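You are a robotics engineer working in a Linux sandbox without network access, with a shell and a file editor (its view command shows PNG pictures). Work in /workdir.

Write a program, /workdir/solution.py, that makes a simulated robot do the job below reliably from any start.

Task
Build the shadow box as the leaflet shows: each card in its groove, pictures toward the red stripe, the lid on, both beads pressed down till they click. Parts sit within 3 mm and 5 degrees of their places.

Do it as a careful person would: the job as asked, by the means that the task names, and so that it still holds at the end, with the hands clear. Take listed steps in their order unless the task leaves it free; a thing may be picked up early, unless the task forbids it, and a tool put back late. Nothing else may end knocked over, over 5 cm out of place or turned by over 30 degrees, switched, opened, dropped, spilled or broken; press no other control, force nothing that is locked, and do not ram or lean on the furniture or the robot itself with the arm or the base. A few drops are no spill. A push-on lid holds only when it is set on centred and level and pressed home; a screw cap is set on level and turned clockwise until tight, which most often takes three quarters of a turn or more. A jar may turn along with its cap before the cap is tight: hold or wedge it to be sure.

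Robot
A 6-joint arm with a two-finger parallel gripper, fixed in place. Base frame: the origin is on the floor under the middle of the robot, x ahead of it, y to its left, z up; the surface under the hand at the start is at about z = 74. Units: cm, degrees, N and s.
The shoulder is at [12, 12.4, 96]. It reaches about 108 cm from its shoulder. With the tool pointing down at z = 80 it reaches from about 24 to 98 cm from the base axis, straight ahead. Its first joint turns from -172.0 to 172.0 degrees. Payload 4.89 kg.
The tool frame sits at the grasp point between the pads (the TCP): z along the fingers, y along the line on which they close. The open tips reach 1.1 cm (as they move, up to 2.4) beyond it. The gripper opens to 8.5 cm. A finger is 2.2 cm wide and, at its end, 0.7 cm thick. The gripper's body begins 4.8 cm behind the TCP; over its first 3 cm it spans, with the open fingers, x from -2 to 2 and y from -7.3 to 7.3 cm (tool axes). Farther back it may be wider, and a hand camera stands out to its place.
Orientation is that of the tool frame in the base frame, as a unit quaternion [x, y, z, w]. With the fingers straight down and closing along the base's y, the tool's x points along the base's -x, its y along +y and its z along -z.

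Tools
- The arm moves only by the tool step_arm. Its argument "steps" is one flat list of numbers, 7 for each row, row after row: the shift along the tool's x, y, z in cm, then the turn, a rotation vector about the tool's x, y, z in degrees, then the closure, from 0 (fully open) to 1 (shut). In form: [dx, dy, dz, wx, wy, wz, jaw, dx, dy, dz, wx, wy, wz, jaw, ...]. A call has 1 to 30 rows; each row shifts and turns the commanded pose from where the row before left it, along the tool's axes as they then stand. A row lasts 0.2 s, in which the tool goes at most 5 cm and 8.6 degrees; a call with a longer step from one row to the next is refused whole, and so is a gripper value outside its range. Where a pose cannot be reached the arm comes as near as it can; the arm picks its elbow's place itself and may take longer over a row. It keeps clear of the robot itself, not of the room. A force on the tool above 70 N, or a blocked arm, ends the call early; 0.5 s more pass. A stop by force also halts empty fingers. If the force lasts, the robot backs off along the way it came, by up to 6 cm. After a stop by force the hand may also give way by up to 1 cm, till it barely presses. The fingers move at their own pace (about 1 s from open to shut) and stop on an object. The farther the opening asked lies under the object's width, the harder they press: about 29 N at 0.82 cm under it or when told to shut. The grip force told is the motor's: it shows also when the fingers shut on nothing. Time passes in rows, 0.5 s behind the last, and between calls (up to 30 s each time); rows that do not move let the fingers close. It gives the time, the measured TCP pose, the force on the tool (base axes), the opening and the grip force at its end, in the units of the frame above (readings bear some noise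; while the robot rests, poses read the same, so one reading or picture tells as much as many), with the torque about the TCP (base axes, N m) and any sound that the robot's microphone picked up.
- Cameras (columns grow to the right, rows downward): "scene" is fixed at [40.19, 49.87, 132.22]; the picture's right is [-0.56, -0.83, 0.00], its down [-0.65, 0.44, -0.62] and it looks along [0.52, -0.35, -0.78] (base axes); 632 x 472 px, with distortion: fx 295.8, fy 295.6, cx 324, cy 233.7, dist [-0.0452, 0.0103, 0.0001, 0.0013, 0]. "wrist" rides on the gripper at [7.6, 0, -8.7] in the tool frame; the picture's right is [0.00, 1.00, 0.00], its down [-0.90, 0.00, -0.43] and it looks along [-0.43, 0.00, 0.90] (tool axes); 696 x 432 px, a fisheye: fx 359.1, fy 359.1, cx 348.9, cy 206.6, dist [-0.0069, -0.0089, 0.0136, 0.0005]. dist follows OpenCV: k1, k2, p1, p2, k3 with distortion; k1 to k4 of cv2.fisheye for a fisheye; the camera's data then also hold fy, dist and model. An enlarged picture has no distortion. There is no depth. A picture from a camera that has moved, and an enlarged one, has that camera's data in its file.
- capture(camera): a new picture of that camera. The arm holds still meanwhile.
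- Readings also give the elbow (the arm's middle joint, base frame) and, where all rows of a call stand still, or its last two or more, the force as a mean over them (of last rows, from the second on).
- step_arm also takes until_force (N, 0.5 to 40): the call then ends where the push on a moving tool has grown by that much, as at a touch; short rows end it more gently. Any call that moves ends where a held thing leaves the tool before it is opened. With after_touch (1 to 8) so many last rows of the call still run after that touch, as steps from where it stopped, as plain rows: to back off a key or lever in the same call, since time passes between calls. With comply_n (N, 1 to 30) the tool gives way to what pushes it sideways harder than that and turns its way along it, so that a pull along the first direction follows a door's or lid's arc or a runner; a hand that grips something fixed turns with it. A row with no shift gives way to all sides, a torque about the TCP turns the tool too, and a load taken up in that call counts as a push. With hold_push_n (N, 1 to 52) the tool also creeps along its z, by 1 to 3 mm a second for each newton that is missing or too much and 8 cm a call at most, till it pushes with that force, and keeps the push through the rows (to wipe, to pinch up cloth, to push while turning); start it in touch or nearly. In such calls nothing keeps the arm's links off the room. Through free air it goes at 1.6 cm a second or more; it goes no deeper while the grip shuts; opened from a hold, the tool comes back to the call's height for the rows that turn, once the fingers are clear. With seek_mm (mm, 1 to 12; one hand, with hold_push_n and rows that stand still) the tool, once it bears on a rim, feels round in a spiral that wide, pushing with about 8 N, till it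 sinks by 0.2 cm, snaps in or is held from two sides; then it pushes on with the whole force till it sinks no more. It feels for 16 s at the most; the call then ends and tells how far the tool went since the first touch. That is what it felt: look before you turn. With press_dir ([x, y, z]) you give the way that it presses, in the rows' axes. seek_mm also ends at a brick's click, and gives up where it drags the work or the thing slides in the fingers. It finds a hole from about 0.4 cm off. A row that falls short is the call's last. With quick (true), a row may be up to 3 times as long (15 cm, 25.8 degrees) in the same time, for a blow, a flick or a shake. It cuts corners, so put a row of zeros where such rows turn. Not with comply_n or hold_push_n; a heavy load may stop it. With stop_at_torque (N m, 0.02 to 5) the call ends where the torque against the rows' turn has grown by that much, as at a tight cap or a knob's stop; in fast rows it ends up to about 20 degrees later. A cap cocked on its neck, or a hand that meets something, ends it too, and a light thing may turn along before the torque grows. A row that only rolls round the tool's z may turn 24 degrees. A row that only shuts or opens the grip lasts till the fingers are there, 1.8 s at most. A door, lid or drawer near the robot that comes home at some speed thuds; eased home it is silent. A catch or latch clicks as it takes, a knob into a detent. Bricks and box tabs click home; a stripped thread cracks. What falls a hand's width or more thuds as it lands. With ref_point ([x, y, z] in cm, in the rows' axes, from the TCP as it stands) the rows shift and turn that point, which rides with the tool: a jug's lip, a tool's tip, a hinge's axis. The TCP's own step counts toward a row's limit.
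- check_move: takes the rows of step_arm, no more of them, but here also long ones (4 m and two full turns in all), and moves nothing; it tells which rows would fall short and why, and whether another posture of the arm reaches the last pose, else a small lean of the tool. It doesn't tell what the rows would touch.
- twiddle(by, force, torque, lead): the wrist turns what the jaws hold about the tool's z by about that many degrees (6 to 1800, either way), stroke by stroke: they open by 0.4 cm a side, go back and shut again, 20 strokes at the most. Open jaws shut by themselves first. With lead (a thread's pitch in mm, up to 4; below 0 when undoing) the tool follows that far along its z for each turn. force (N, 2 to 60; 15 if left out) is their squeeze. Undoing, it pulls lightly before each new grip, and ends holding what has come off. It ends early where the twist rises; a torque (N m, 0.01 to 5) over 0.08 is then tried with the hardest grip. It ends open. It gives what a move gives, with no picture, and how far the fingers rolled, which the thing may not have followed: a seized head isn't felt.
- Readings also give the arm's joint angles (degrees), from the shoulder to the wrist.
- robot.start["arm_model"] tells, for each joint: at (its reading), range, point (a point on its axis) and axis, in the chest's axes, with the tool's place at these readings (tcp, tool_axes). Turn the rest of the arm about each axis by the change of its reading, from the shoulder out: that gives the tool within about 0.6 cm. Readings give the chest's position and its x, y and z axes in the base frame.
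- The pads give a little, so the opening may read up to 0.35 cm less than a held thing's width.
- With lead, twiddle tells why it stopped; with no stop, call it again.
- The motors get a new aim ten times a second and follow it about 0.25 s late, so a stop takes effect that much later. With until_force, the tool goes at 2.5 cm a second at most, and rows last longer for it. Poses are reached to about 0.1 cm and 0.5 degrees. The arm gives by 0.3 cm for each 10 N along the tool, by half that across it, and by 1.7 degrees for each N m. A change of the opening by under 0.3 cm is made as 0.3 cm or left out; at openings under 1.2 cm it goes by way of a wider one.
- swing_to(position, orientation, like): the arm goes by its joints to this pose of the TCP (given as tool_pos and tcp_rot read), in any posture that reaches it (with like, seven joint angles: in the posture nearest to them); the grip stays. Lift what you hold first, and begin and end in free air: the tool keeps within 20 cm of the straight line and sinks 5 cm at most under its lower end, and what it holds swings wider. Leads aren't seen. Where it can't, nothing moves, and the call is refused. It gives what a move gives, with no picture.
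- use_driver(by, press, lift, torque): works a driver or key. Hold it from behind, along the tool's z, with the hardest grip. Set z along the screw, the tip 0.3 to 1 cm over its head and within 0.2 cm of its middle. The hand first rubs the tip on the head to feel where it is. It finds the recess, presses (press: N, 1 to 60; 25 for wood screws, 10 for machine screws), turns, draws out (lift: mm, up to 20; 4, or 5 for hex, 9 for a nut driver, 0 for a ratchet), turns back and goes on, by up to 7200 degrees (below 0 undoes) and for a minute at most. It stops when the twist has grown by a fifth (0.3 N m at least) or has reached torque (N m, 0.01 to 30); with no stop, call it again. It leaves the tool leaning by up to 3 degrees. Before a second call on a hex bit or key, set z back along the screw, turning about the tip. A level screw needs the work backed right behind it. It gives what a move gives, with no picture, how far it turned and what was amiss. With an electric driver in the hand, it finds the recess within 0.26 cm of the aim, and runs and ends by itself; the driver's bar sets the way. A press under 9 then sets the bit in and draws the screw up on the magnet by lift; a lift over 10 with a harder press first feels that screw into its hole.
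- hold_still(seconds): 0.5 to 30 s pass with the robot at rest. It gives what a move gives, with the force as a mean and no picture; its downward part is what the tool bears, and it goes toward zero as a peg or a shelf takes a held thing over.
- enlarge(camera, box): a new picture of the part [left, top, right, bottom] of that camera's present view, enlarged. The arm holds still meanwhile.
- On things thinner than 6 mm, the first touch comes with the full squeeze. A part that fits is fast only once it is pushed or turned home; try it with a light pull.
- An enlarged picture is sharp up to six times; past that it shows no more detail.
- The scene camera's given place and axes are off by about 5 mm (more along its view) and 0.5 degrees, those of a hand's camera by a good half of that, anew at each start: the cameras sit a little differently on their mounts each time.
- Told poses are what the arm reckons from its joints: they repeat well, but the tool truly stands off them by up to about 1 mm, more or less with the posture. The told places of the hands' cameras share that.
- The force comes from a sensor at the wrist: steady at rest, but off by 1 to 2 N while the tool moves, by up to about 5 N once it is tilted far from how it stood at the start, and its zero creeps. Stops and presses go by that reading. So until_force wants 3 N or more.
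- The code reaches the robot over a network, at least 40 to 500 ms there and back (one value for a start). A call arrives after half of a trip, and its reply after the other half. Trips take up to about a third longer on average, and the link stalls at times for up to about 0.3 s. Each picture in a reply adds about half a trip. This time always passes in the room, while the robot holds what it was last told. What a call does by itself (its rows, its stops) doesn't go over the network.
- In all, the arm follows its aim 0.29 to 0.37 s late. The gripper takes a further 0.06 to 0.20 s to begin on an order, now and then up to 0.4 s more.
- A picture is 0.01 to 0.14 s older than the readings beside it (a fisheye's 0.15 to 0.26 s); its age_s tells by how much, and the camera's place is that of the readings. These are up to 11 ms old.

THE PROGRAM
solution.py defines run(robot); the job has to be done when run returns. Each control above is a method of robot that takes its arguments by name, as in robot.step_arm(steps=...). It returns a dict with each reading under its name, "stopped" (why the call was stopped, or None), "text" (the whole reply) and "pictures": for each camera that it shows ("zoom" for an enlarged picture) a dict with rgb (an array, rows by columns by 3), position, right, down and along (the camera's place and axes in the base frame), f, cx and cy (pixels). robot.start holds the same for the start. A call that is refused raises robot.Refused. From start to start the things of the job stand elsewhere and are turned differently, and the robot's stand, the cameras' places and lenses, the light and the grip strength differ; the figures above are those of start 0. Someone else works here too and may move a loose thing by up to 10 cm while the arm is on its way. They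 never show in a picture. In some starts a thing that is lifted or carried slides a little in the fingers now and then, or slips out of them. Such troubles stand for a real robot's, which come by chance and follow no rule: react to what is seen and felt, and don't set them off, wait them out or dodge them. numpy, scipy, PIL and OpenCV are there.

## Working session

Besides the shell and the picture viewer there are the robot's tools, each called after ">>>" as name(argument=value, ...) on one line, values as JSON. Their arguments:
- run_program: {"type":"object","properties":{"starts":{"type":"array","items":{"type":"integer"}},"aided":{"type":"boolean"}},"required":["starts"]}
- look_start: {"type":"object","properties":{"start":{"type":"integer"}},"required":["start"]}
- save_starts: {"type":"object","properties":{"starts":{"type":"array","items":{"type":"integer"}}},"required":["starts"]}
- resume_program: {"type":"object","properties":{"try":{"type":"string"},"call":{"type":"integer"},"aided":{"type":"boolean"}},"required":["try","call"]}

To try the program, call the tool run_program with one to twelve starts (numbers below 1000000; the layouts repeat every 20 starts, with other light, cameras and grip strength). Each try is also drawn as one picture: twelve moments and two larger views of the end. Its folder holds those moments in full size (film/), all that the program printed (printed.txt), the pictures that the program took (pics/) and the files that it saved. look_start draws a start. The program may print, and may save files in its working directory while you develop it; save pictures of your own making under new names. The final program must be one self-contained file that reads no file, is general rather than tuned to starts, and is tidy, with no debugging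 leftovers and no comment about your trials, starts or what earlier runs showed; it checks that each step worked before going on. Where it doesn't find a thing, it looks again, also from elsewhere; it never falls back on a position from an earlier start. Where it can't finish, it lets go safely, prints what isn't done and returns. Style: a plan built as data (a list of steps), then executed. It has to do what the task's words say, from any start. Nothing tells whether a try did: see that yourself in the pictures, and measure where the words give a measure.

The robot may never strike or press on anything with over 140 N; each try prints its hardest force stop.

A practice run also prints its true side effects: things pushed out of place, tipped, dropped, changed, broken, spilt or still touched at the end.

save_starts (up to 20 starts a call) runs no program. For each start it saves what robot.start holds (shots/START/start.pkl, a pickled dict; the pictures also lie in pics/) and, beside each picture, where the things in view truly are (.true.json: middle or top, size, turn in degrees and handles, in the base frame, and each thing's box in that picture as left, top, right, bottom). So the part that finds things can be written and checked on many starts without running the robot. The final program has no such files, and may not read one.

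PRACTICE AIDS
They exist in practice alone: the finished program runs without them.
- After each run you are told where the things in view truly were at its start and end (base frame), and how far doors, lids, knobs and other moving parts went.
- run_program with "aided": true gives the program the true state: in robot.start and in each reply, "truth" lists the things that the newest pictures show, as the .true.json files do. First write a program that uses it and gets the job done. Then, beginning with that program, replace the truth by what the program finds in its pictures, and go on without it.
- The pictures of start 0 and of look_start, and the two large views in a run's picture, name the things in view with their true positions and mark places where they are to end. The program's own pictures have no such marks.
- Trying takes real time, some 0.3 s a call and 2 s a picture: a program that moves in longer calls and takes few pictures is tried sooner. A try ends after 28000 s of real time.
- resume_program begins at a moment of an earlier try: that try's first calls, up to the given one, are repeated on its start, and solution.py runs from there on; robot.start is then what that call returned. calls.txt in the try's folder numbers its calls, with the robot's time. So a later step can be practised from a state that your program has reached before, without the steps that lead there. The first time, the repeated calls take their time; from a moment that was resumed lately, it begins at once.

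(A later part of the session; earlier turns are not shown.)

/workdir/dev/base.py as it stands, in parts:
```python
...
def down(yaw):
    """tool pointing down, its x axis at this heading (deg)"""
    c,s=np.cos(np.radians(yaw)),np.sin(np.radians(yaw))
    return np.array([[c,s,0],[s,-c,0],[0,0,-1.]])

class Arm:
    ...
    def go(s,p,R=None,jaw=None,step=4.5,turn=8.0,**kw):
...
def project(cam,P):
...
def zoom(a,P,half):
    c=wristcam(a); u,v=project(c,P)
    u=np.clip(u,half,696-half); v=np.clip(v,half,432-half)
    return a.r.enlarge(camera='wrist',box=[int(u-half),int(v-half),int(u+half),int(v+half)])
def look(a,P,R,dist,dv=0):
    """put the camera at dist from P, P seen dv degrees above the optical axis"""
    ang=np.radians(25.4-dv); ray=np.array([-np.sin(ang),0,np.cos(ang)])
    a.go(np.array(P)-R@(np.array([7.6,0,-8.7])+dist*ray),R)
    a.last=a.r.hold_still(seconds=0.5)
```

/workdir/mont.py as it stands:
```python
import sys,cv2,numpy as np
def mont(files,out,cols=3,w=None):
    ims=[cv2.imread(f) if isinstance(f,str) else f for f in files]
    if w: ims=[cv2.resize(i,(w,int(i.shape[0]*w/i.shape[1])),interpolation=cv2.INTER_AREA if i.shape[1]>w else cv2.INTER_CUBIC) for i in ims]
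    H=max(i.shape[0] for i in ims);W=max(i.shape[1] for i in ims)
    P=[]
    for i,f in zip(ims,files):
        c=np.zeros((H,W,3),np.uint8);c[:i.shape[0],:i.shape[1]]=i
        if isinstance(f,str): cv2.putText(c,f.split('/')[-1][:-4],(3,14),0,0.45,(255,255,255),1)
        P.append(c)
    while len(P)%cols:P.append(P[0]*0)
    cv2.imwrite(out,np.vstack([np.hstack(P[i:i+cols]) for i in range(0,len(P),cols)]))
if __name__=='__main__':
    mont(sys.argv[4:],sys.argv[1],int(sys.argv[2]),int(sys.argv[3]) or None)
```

View /workdir/pics/a.png

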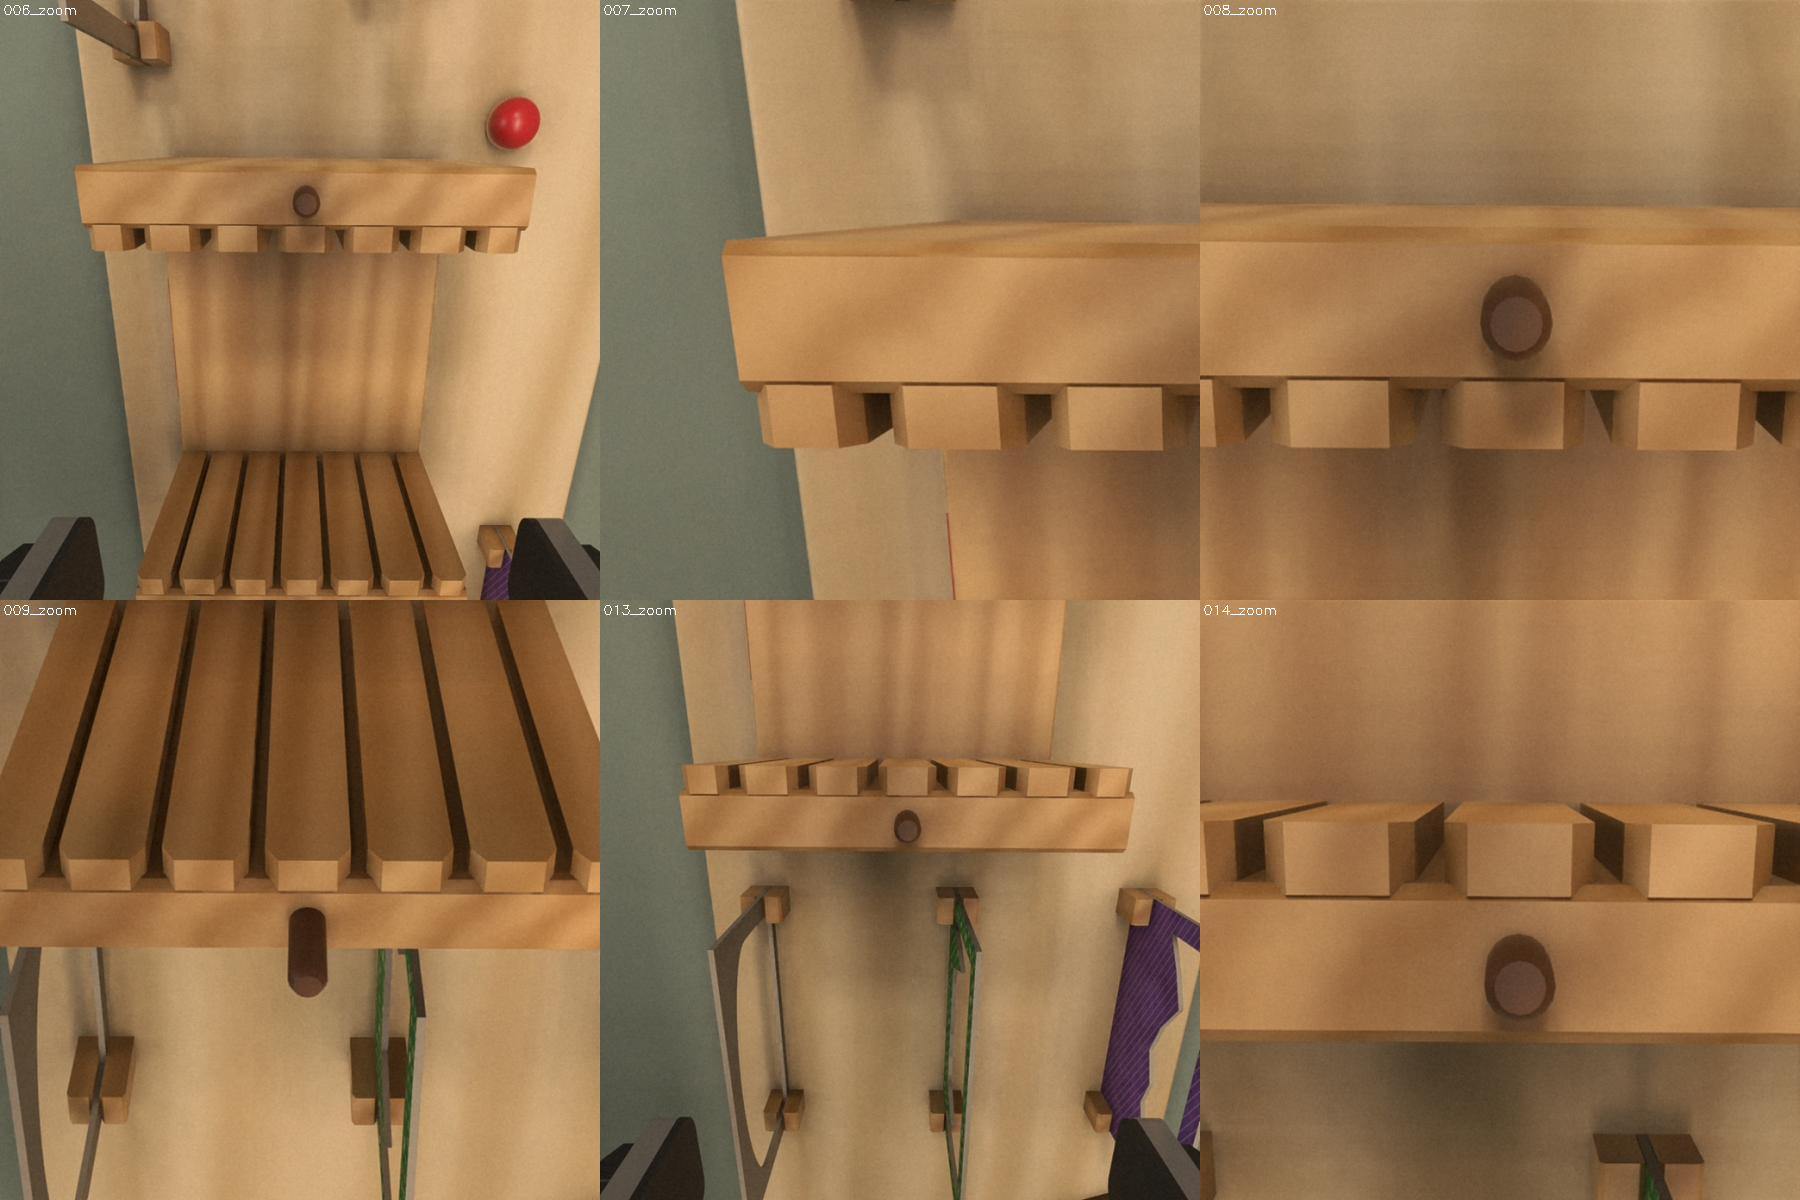

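View /workdir/pics/b.png

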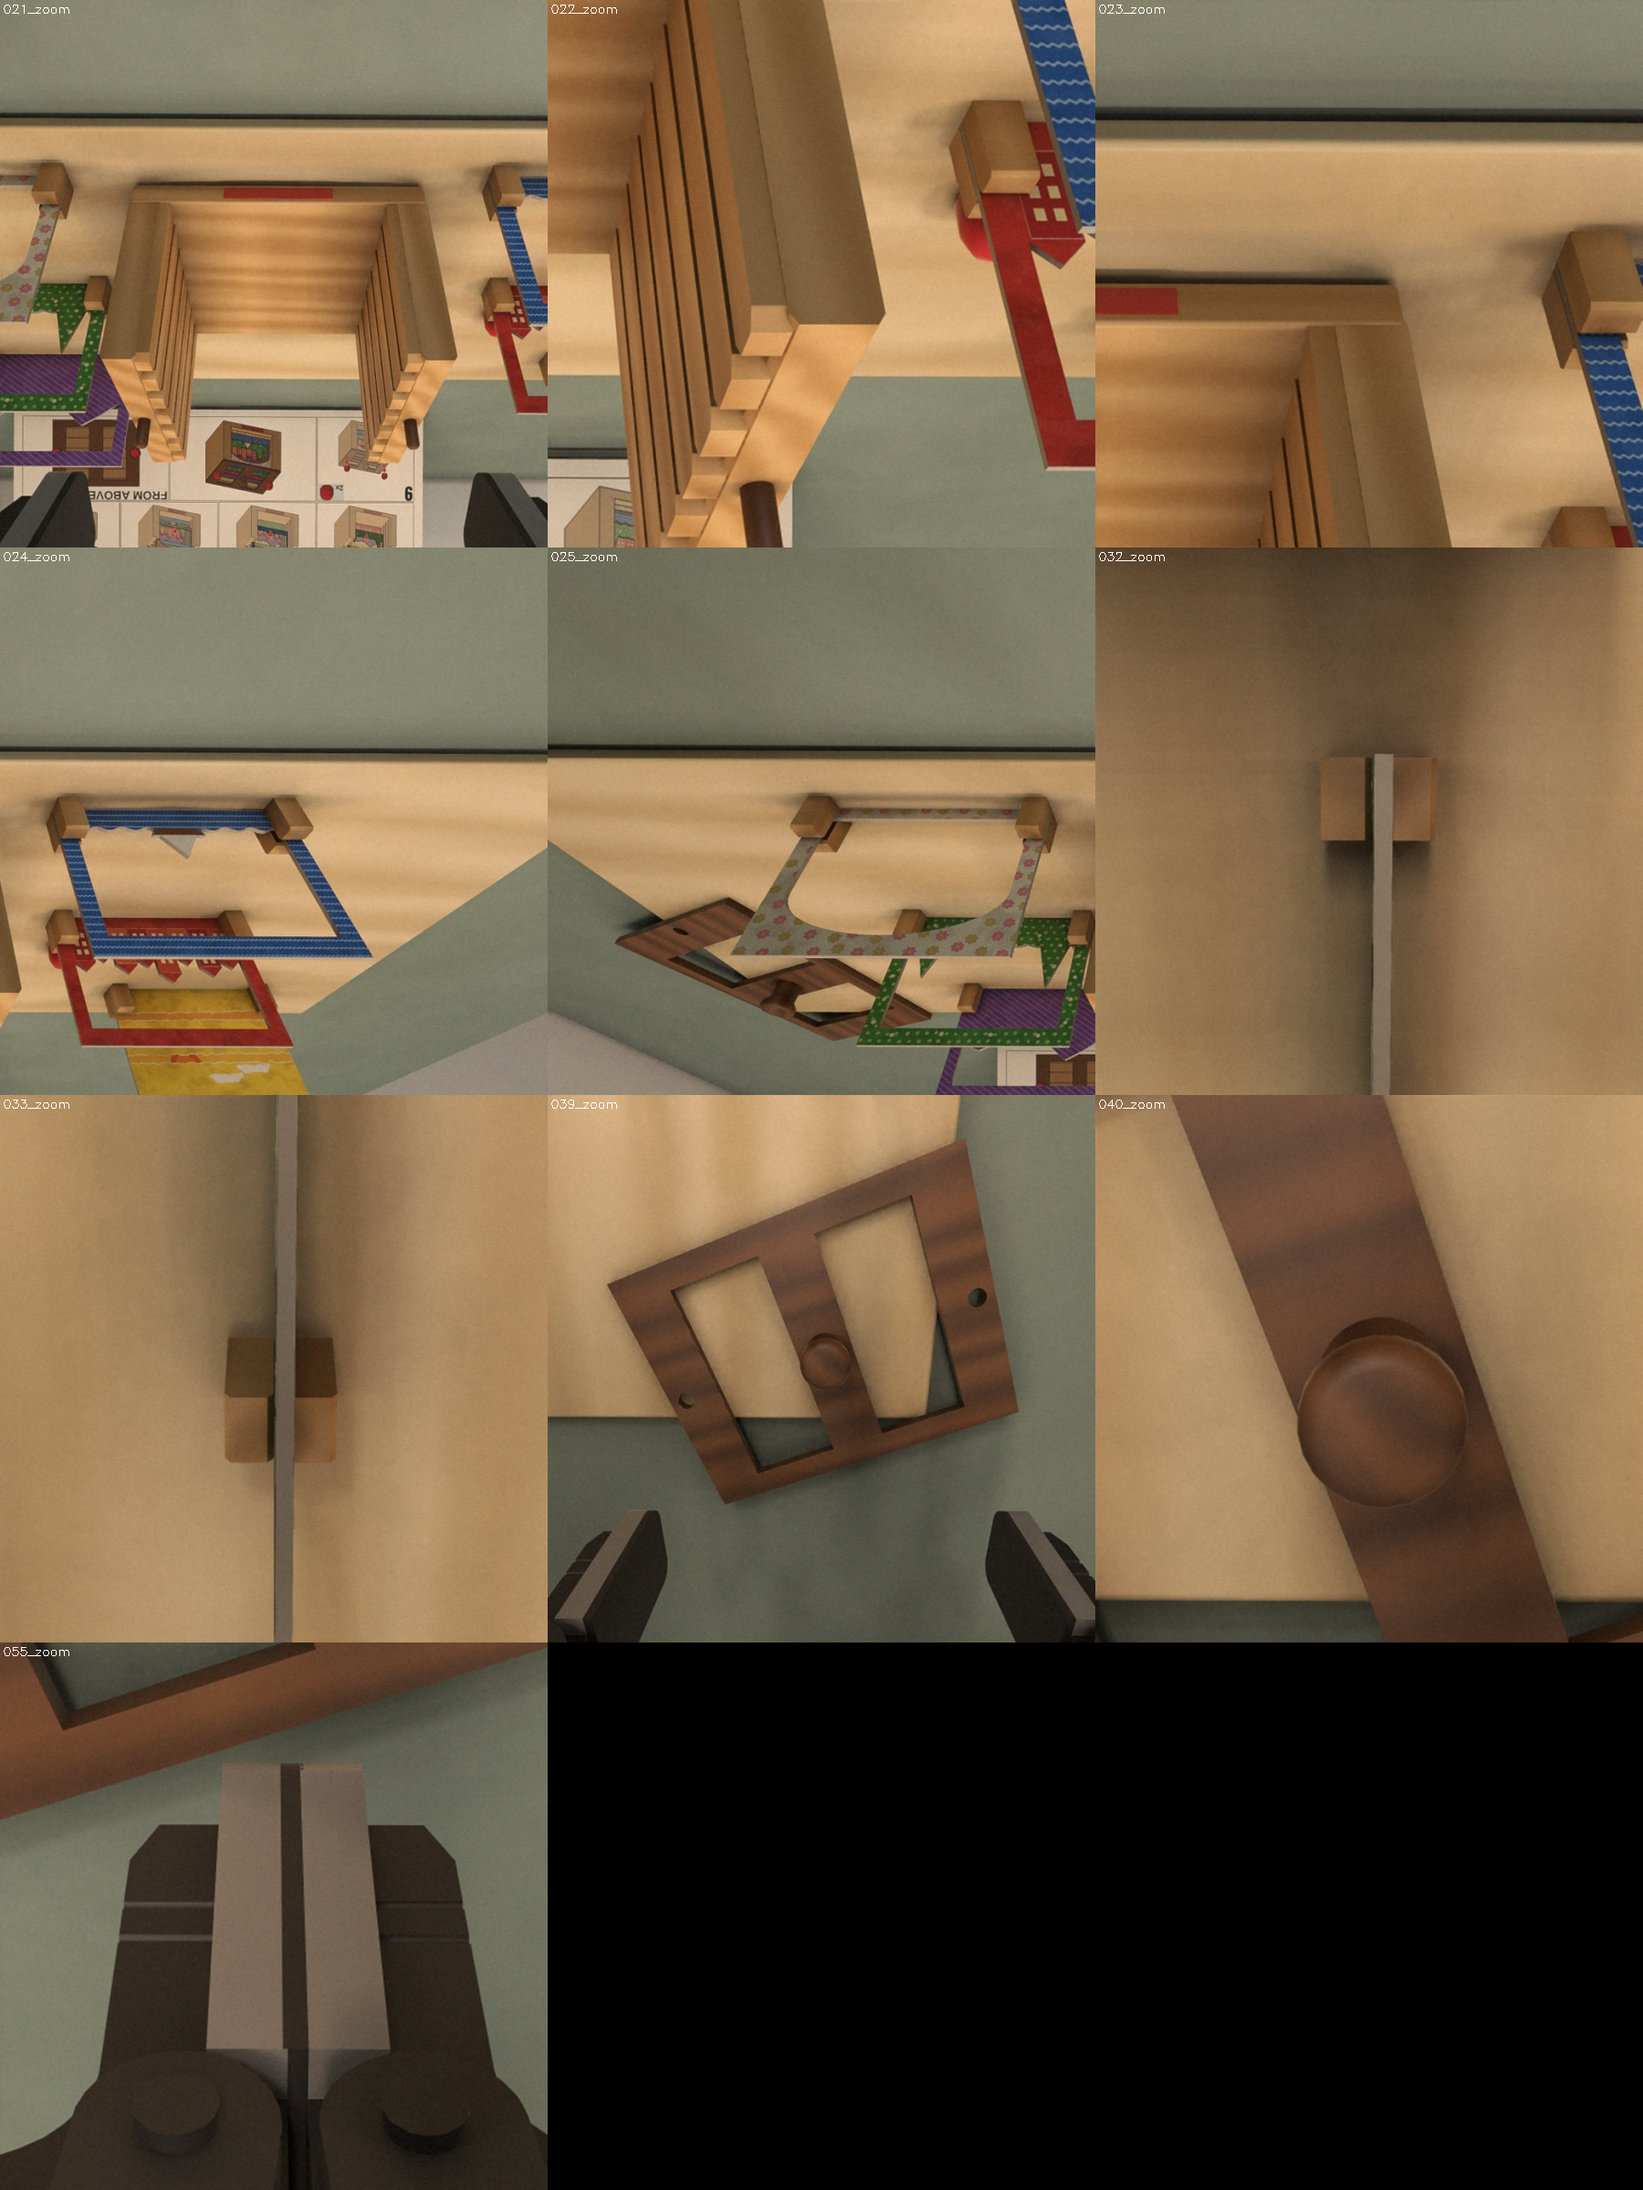

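```bash
cd /workdir; cat > dev/tools.py <<'E'
import json,sys,numpy as np,cv2
sys.path.insert(0,'/workdir'); sys.path.insert(0,'/workdir/dev')
from base import project
def load(f):
    f=f[:-4] if f.endswith('.png') else f
    c=json.load(open(f+'.json'))
    for k in('position','right','down','along','dist'):
        if k in c: c[k]=np.array(c[k],float)
    c['rgb']=cv2.imread(f+'.png')[:,:,::-1].copy()
    return c
def ray(c,u,v):
    d=c['right']*(u-c['cx'])/c['f']+c['down']*(v-c['cy'])/c['f']+c['along']; return d/np.linalg.norm(d)
def onplane(c,u,v,ax,val):
    d=ray(c,u,v); return c['position']+d*(val-c['position'][ax])/d[ax]
def tri(obs):
    A=np.zeros((3,3));b=np.zeros(3)
    for c,u,v in obs:
        d=ray(c,u,v);M=np.eye(3)-np.outer(d,d);A+=M;b+=M@c['position']
    return np.linalg.solve(A,b)
np.set_printoptions(precision=3,suppress=True,linewidth=150)
E
cat > /tmp/t.py <<'E'
import sys; sys.path.insert(0,'/workdir/dev')
from tools import *
P='runs/004_start0/pics/'
L=lambda n:load(P+f'{n:03d}_zoom')
k=1.16
c6,c7,c8,c9,c13,c14=[L(n) for n in(6,7,8,9,13,14)]
print({a:b for a,b in c6.items() if a!='rgb'})
print('peg top',tri([(c9,308*k,(985-600)*k),(c14,(1519-1200)*k,(988-600)*k)]))
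print('rib top corner',tri([(c9,278*k,(890-600)*k),(c14,(1467-1200)*k,(895-600)*k)]),tri([(c9,279*k,(860-600)*k),(c14,(1467-1200)*k,(823-600)*k)]))
z=86.3
for nm,c,pts in(('c14',c14,[(1286,823),(1389,824),(1467,823),(1573,824),(1650,824),(1757,825),(1467,896),(1500,901),(1500,1032),(1519,988)]),):
    for u,v in pts: print(nm,u,v,onplane(c,(u-1200)*k,(v-600)*k,2,z))
for u,v in[(724,254),(739,381),(1100,259),(764,385),(772,447),(838,446),(902,386),(1001,450)]: print('c7',u,v,onplane(c7,(u-600)*k,v*k,2,z))
E
python3 /tmp/t.py
```

```text
{'position': array([ 55.05,  36.65, 103.95]), 'right': array([ 1.   ,  0.004, -0.002]), 'down': array([ 0.004, -0.903,  0.43 ]), 'along': array([ 0.   , -0.43 , -0.903]), 'f': 683.9, 'cx': 347.6, 'cy': 490.4, 'age_s': 0.231}
peg top [55.17  20.691 88.457]
rib top corner [54.628 21.413 86.877] [54.64  22.1   86.863]
c14 1286 823 [52.718 22.074 86.3  ]
c14 1389 824 [53.806 22.068 86.3  ]
c14 1467 823 [54.631 22.081 86.3  ]
c14 1573 824 [55.751 22.075 86.3  ]
c14 1650 824 [56.565 22.078 86.3  ]
c14 1757 825 [57.696 22.072 86.3  ]
c14 1467 896 [54.627 21.359 86.3  ]
c14 1500 901 [54.982 21.31  86.3  ]
c14 1500 1032 [54.987 19.939 86.3  ]
c14 1519 988 [55.195 20.411 86.3  ]
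c7 724 254 [48.848 35.907 86.3  ]
c7 739 381 [48.805 34.524 86.3  ]
c7 1100 259 [53.137 35.871 86.3  ]
c7 764 385 [49.094 34.48  86.3  ]
c7 772 447 [49.085 33.767 86.3  ]
c7 838 446 [49.883 33.782 86.3  ]
c7 902 386 [50.728 34.476 86.3  ]
c7 1001 450 [51.844 33.743 86.3  ]
```

```bash
cd /workdir; cat > dev/geofit.py <<'E'
from tools import *
from scipy.optimize import least_squares
from scipy.spatial.transform import Rotation as Rot
from scipy.ndimage import map_coordinates
def prism(poly,ax,lo,hi):
    """poly in the two other axes (in order)"""
    o=[i for i in range(3) if i!=ax]; poly=np.array(poly,float); n=len(poly)
    V=np.zeros((2,n,3)); V[:,:,o]=poly; V[0,:,ax]=lo; V[1,:,ax]=hi
    E=[(V[0,i],V[1,i]) for i in range(n)]+[(V[k,i],V[k,(i+1)%n]) for k in(0,1) for i in range(n)]
    c=V.reshape(-1,3).mean(0); pl=[]
    for i in range(n):
        nn=np.cross(V[1,i]-V[0,i],V[0,(i+1)%n]-V[0,i]); nn/=np.linalg.norm(nn)
        if nn@(V[0,i]-c)<0: nn=-nn
        pl.append([*nn,nn@V[0,i]])
    e=np.eye(3)[ax]; pl+=[[*e,max(lo,hi)],[*-e,-min(lo,hi)]]
    return np.array(E),np.array(pl)
def rect(a,b,c,d): return [(a,c),(b,c),(b,d),(a,d)]
def hidden(P,eye,solids,eps=0.012):
    D=eye-P; h=np.zeros(len(P),bool)
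    for pl in solids:
        a=P@pl[:,:3].T-pl[:,3]+eps; b=D@pl[:,:3].T; b=np.where(abs(b)<1e-9,1e-9,b); t=-a/b
        h|=np.maximum(np.where(b<0,t,0).max(1),0)<np.minimum(np.where(b>0,t,1).min(1),1)
    return h
def adj(c,he):
    B=np.stack([c['right'],c['down'],c['along']],1); u,_,vt=np.linalg.svd(B); B=u@vt
    c=dict(c); c['position']=c['position']+B@he[:3]; B=B@Rot.from_rotvec(np.radians(he[3:])).as_matrix()
    c['right'],c['down'],c['along']=B.T; return c
def measure(c,P,T,R,sig=1.0):
    if 'f32' not in c: c['f32']=cv2.GaussianBlur(np.log(c['rgb'].astype(np.float32)+25),(0,0),0.8)
    p=project(c,P); t=project(c,P+0.01*T)-p; ln=np.linalg.norm(t,axis=1); t/=ln[:,None]+1e-12; n=np.stack([-t[:,1],t[:,0]],1)
    s=np.arange(-R-1,R+1.01,0.5); w=np.arange(-3,4,1.5)
    G=p[:,None,None]+s[None,:,None,None]*n[:,None,None]+w[None,None,:,None]*t[:,None,None]
    I=cv2.remap(c['f32'],G[...,0].reshape(len(P),-1).astype('f4'),G[...,1].reshape(len(P),-1).astype('f4'),cv2.INTER_LINEAR,borderMode=cv2.BORDER_REPLICATE).reshape(len(P),len(s),len(w),3).mean(2)
    g=np.linalg.norm(I[:,2:]-I[:,:-2],axis=2); s=s[1:-1]
    pk=np.zeros_like(g); pk[:,1:-1]=np.where((g[:,1:-1]>=g[:,2:])&(g[:,1:-1]>g[:,:-2]),g[:,1:-1],0)
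    k=np.argmax(np.minimum(pk,0.15)*np.exp(-0.5*(s/(0.7*R))**2),1).clip(1,len(s)-2); i=np.arange(len(P))
    a,b,d=g[i,k-1],g[i,k],g[i,k+1]; off=s[k]+0.25*(a-d)/(a-2*b+d-1e-9)
    H,W=c['rgb'].shape[:2]
    ok=(pk[i,k]>0.035)&(p[:,0]>4)&(p[:,0]<W-5)&(p[:,1]>4)&(p[:,1]<H-5)&(ln>0.01*0.2*c['f']/np.linalg.norm(P-c['position'],axis=1))
    return p+off[:,None]*n,n,ok
def fit(cams,model,g0,free,Rs=(14,10,6,4,3,2.5),he0=np.zeros(6),hefree=True,spacing=0.25,draw=None,pv=(0.02,0.02)):
    g=dict(g0); he=np.array(he0,float); dv=np.zeros((len(cams),6))
    grp={}
    for i,c in enumerate(cams): grp.setdefault(tuple(np.round(c['position'],0)),[]).append(i)
    gi=np.zeros(len(cams),int)
    for j,v in enumerate(grp.values()): gi[v]=j
    dv=np.zeros((len(grp),6))
    E,_=model(g); L=np.linalg.norm(E[:,1]-E[:,0],axis=1)
    idx=np.concatenate([[i]*max(1,int(l/spacing)) for i,l in enumerate(L)]); fr=np.concatenate([(np.arange(max(1,int(l/spacing)))+.5)/max(1,int(l/spacing)) for l in L])
    def pts(g):
        E,S=model(g); T=E[idx,1]-E[idx,0]; return E[idx,0]+fr[:,None]*T,T/np.linalg.norm(T,axis=1)[:,None],S
    for R in Rs:
        P,T,S=pts(g); obs=[]
        for i,c in enumerate(cams):
            measure(c,P[:1],T[:1],2); cc=adj(c,he+dv[gi[i]]); vis=np.where(~hidden(P,cc['position'],S)&((P-cc['position'])@cc['along']>1))[0]
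            q,n,ok=measure(cc,P[vis],T[vis],R*(max(1,c['f']/1000) if R>4 else 1)); obs.append((vis[ok],q[ok],n[ok]))
        def res(x):
            gg=dict(g); gg.update(zip(free,x[:len(free)])); h=x[len(free):len(free)+6] if hefree else he; d=x[len(free)+6:].reshape(-1,6); P,_,_=pts(gg)
            r=[((project(adj(c,h+d[gi[i]]),P[v])-q)*n).sum(1)/(R/4) for i,(c,(v,q,n)) in enumerate(zip(cams,obs))]
            r=np.concatenate(r); r=np.sign(r)*np.sqrt(np.log1p(r*r))*0.3
            return np.concatenate([r,x[len(free):len(free)+6]/0.3,(d/np.repeat(pv,3)).ravel(),(x[:len(free)]-[g0[k] for k in free])/1.0])
        x=least_squares(res,np.r_[[g[k] for k in free],he,dv.ravel()],max_nfev=8).x
        g.update(zip(free,x[:len(free)])); dv=x[len(free)+6:].reshape(-1,6)
        if hefree: he=x[len(free):len(free)+6]
    print({k:round(float(g[k]),3) for k in free},'he',he); 
    if draw:
        P,T,S=pts(g); ims=[]
        for i,c in enumerate(cams):
            cc=adj(c,he+dv[gi[i]]); im=c['rgb'][:,:,::-1].copy(); vis=~hidden(P,cc['position'],S)&((P-cc['position'])@cc['along']>1)
            for p in project(cc,P[vis]):
                if abs(p).max()<3000: cv2.circle(im,(int(p[0]*16),int(p[1]*16)),12,(255,255,0),-1,cv2.LINE_AA,4)
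            ims.append(im)
        return g,he,dv,ims
    return g,he,dv
def place(parts,x,y,z,yaw,rx=0,ry=0):
    R=Rot.from_euler('xyz',[rx,ry,yaw],degrees=True).as_matrix(); t=np.array([x,y,z])
    E=np.concatenate([p[0] for p in parts if len(p[0])])@R.T+t
    S=[np.c_[p[1][:,:3]@R.T,p[1][:,3]+p[1][:,:3]@R.T@t] for p in parts if p[1] is not None]
    return E,S
def ring(cx,cy,z,r,n=16):
    a=np.linspace(0,2*np.pi,n+1); P=np.c_[cx+r*np.cos(a),cy+r*np.sin(a),z+0*a]; P[:,:2]=(P[:,:2]-[cx,cy])/np.cos(np.pi/n)+[cx,cy]
    return np.stack([P[:-1],P[1:]],1),None
E
cat > dev/fitcase.py <<'E'
from geofit import *
from mont import mont
def case(g):
    G=type('G',(),g); parts=[prism(rect(-G.W,G.W,-G.L,G.L),2,0,G.fl)]
    for s in(1,-1):
        parts.append(prism([(s*G.vw,G.fl),(s*G.L,G.fl),(s*G.L,G.hw-G.cwh),(s*(G.L-G.cw),G.hw),(s*(G.vw+G.cw),G.hw),(s*G.vw,G.hw-G.cwh)],0,-G.W,G.W))
        for i in range(-3,4):
            a,b=i*G.pitch-G.rw/2,i*G.pitch+G.rw/2
            if i==-3:a=-G.We
            if i==3:b=G.We
            parts.append(prism([(a,G.fl),(b,G.fl),(b,G.h-G.ch),(b-G.c,G.h),(a+G.c,G.h),(a,G.h-G.ch)],1,s*G.vr,s*G.vw))
        parts.append(ring(0,s*G.vp,G.hp,G.rt))
    return place(parts,G.x,G.y,G.z,G.yaw)
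if __name__=='__main__':
    cams=[load(f'runs/004_start0/pics/{n:03d}_zoom') for n in(6,7,8,9,13,14,21,22,23)]
    g=dict(x=55.15,y=27.95,z=75.06,yaw=0,W=6.2,L=8.1,fl=0.8,vw=6.55,hw=11.7,h=11.7,cwh=0.3,cw=0.12,pitch=1.87,rw=1.55,We=6.2,ch=0.5,c=0.22,vr=5.85,vp=7.3,hp=13.35,rt=0.27)
    g,he,dv=fit(cams,case,g,['x','y','yaw'],Rs=(14,10,6))
    g,he,dv,ims=fit(cams,case,g,[k for k in g if k not in('z',)],he0=he,draw=True,Rs=(10,6,5,4,3,2.5,2))
    print(dv)
    mont([ims[i] for i in(0,1,3,5,6,7)],'pics/a.png',3)
E
time python3 dev/fitcase.py
```

```text
{'x': 55.033, 'y': 27.98, 'yaw': 0.094} he [-0.115  0.088  0.054  0.37   0.017 -0.177]
{'x': 55.047, 'y': 28.043, 'yaw': 0.171, 'W': 6.183, 'L': 8.086, 'fl': 1.422, 'vw': 6.468, 'hw': 11.633, 'h': 11.608, 'cwh': 0.228, 'cw': 0.147, 'pitch': 1.898, 'rw': 1.59, 'We': 6.152, 'ch': 0.382, 'c': 0.252, 'vr': 5.868, 'vp': 7.288, 'hp': 13.228, 'rt': 0.247} he [-0.176 -0.066  0.115  0.218  0.234 -0.254]
[[-0.027 -0.004  0.001 -0.     0.001  0.01 ]
 [ 0.025  0.006 -0.004 -0.001  0.011 -0.004]
 [ 0.001 -0.003  0.004  0.002 -0.01  -0.007]]
real	0m31.169s
user	0m38.224s
sys	0m0.423s
```

View /workdir/pics/a.png

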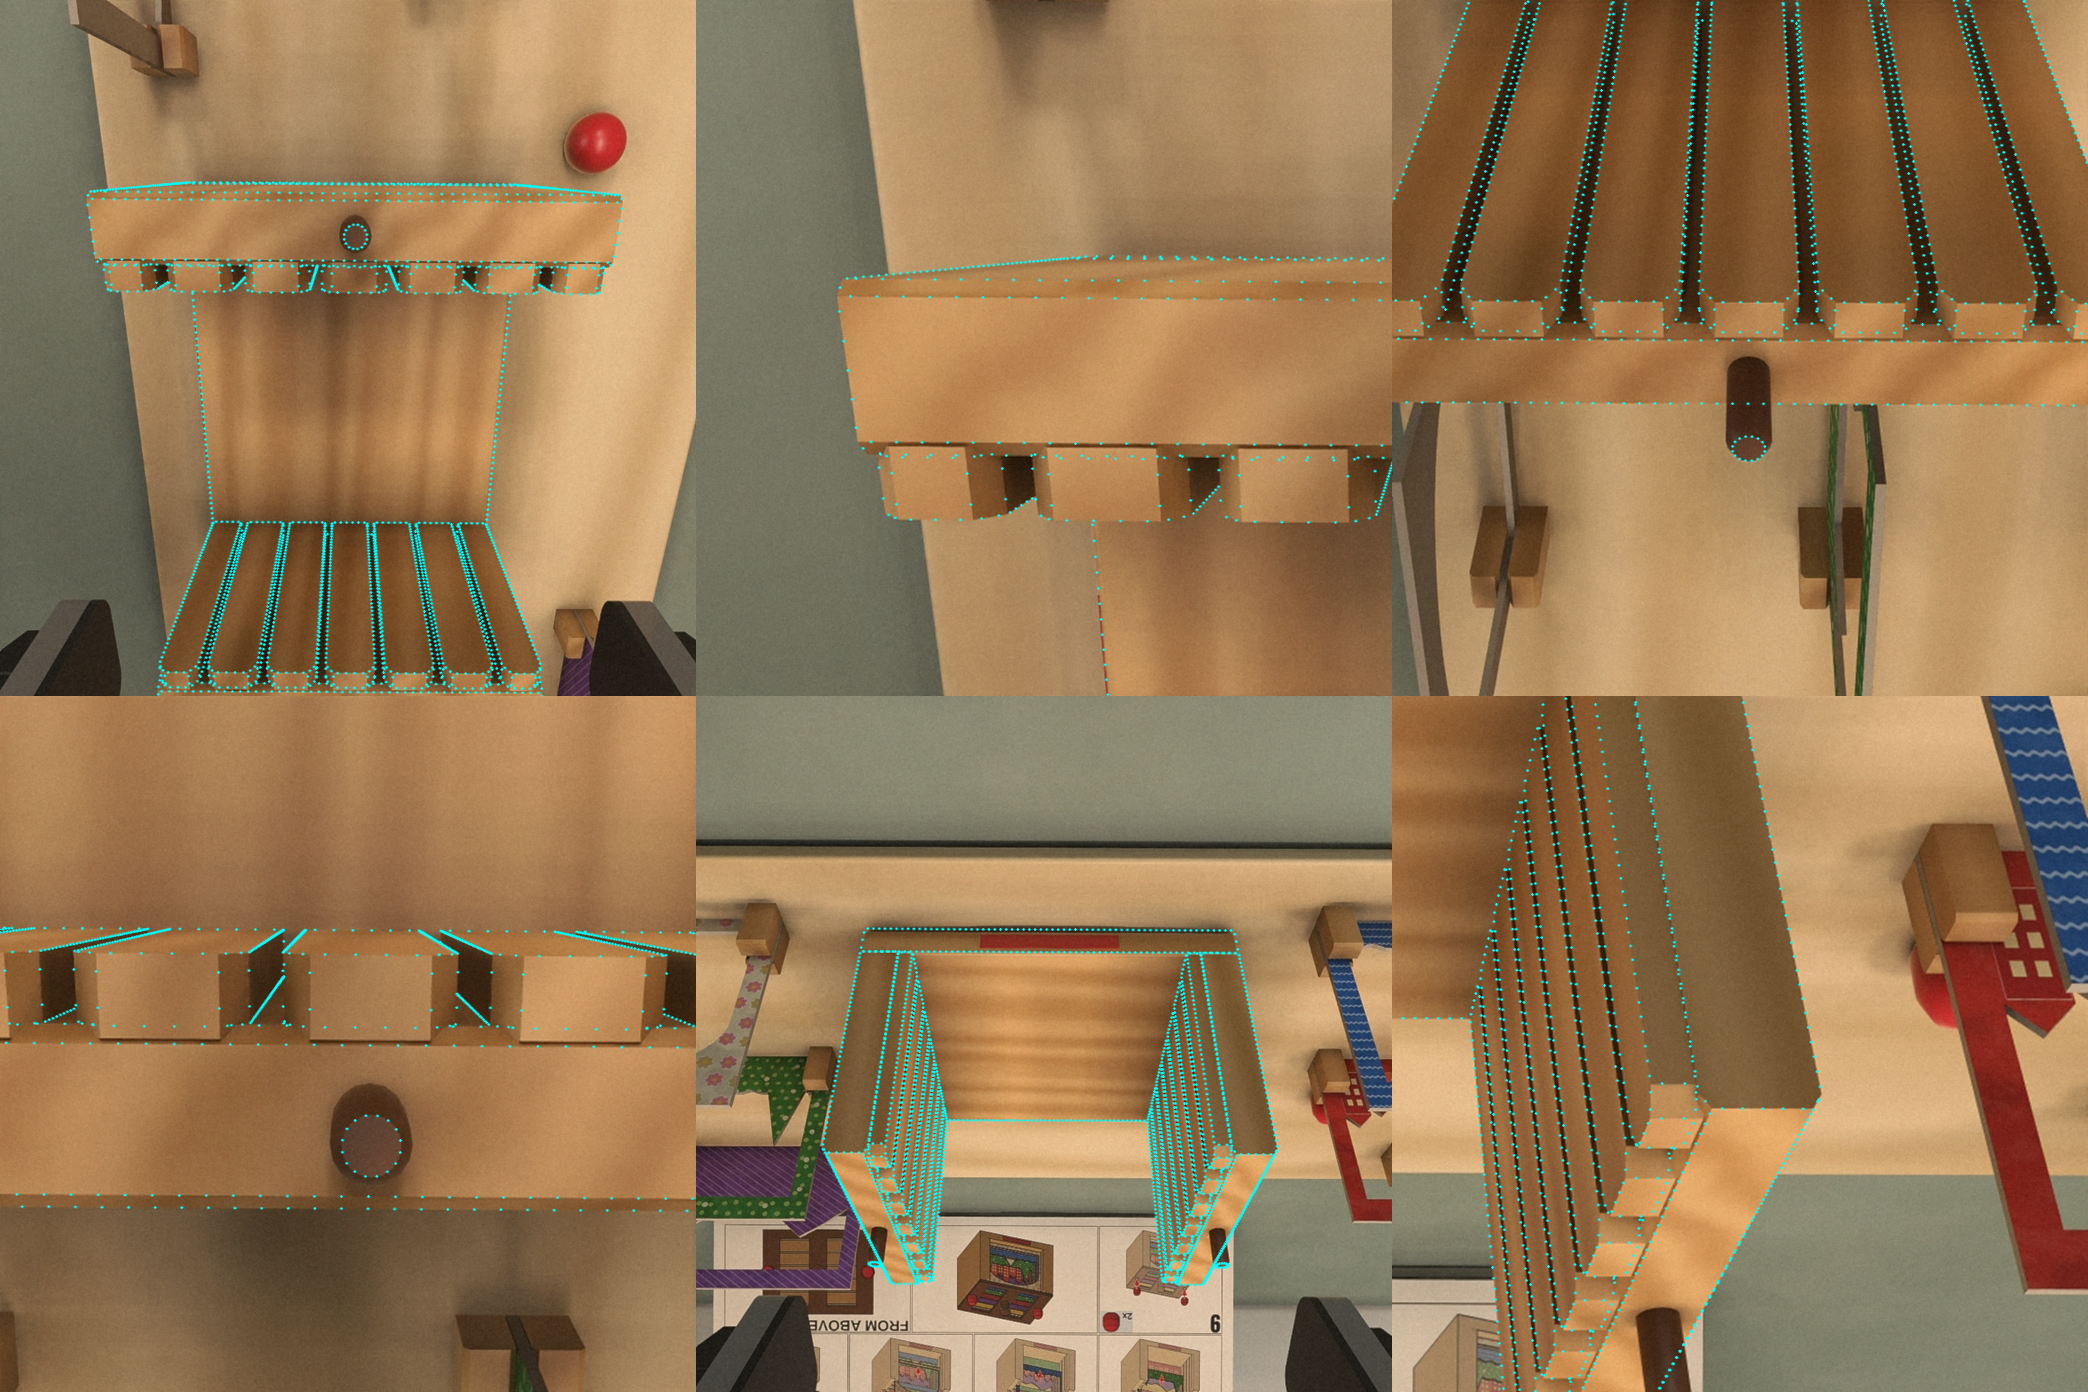

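```bash
cd /workdir
cat > dev/e3.py <<'E'
def run(robot):
    a=Arm(robot)
    th={}
    def note(r):
        for t in r.get('truth',[]): th[(t['name'],tuple(t['centre']))]=t
    note(robot.start)
    g=[t for t in th.values() if t['name'].startswith('green')][0]; yaw=g['yaw']+90
    K=Rot.from_euler('z',yaw,degrees=True).as_matrix(); o=np.array(g['centre'])-K@[2.5,-18,5]
    a.go([*a.p[:2],108]); a.go(o+K@[0,22,32],down(180+yaw)); note(robot.capture(camera='wrist'))
    a.go(o+K@[0,22,32],down(90+yaw)); note(robot.capture(camera='wrist'))
    for t in list(th.values()):
        if 'bead' in t['name']:
            print(t, K.T@(t['centre']-o))
            if t['tilt']>0:
                for y in (90,180,270):
                    R=down(y+yaw); a.go([*a.p[:2],102],R)
                    look(a,t['centre'],R,30,-8 if y!=90 else 22); zoom(a,t['centre'],30)
E
cat dev/base.py dev/e3.py > solution.py
```

```text
(no output)
```

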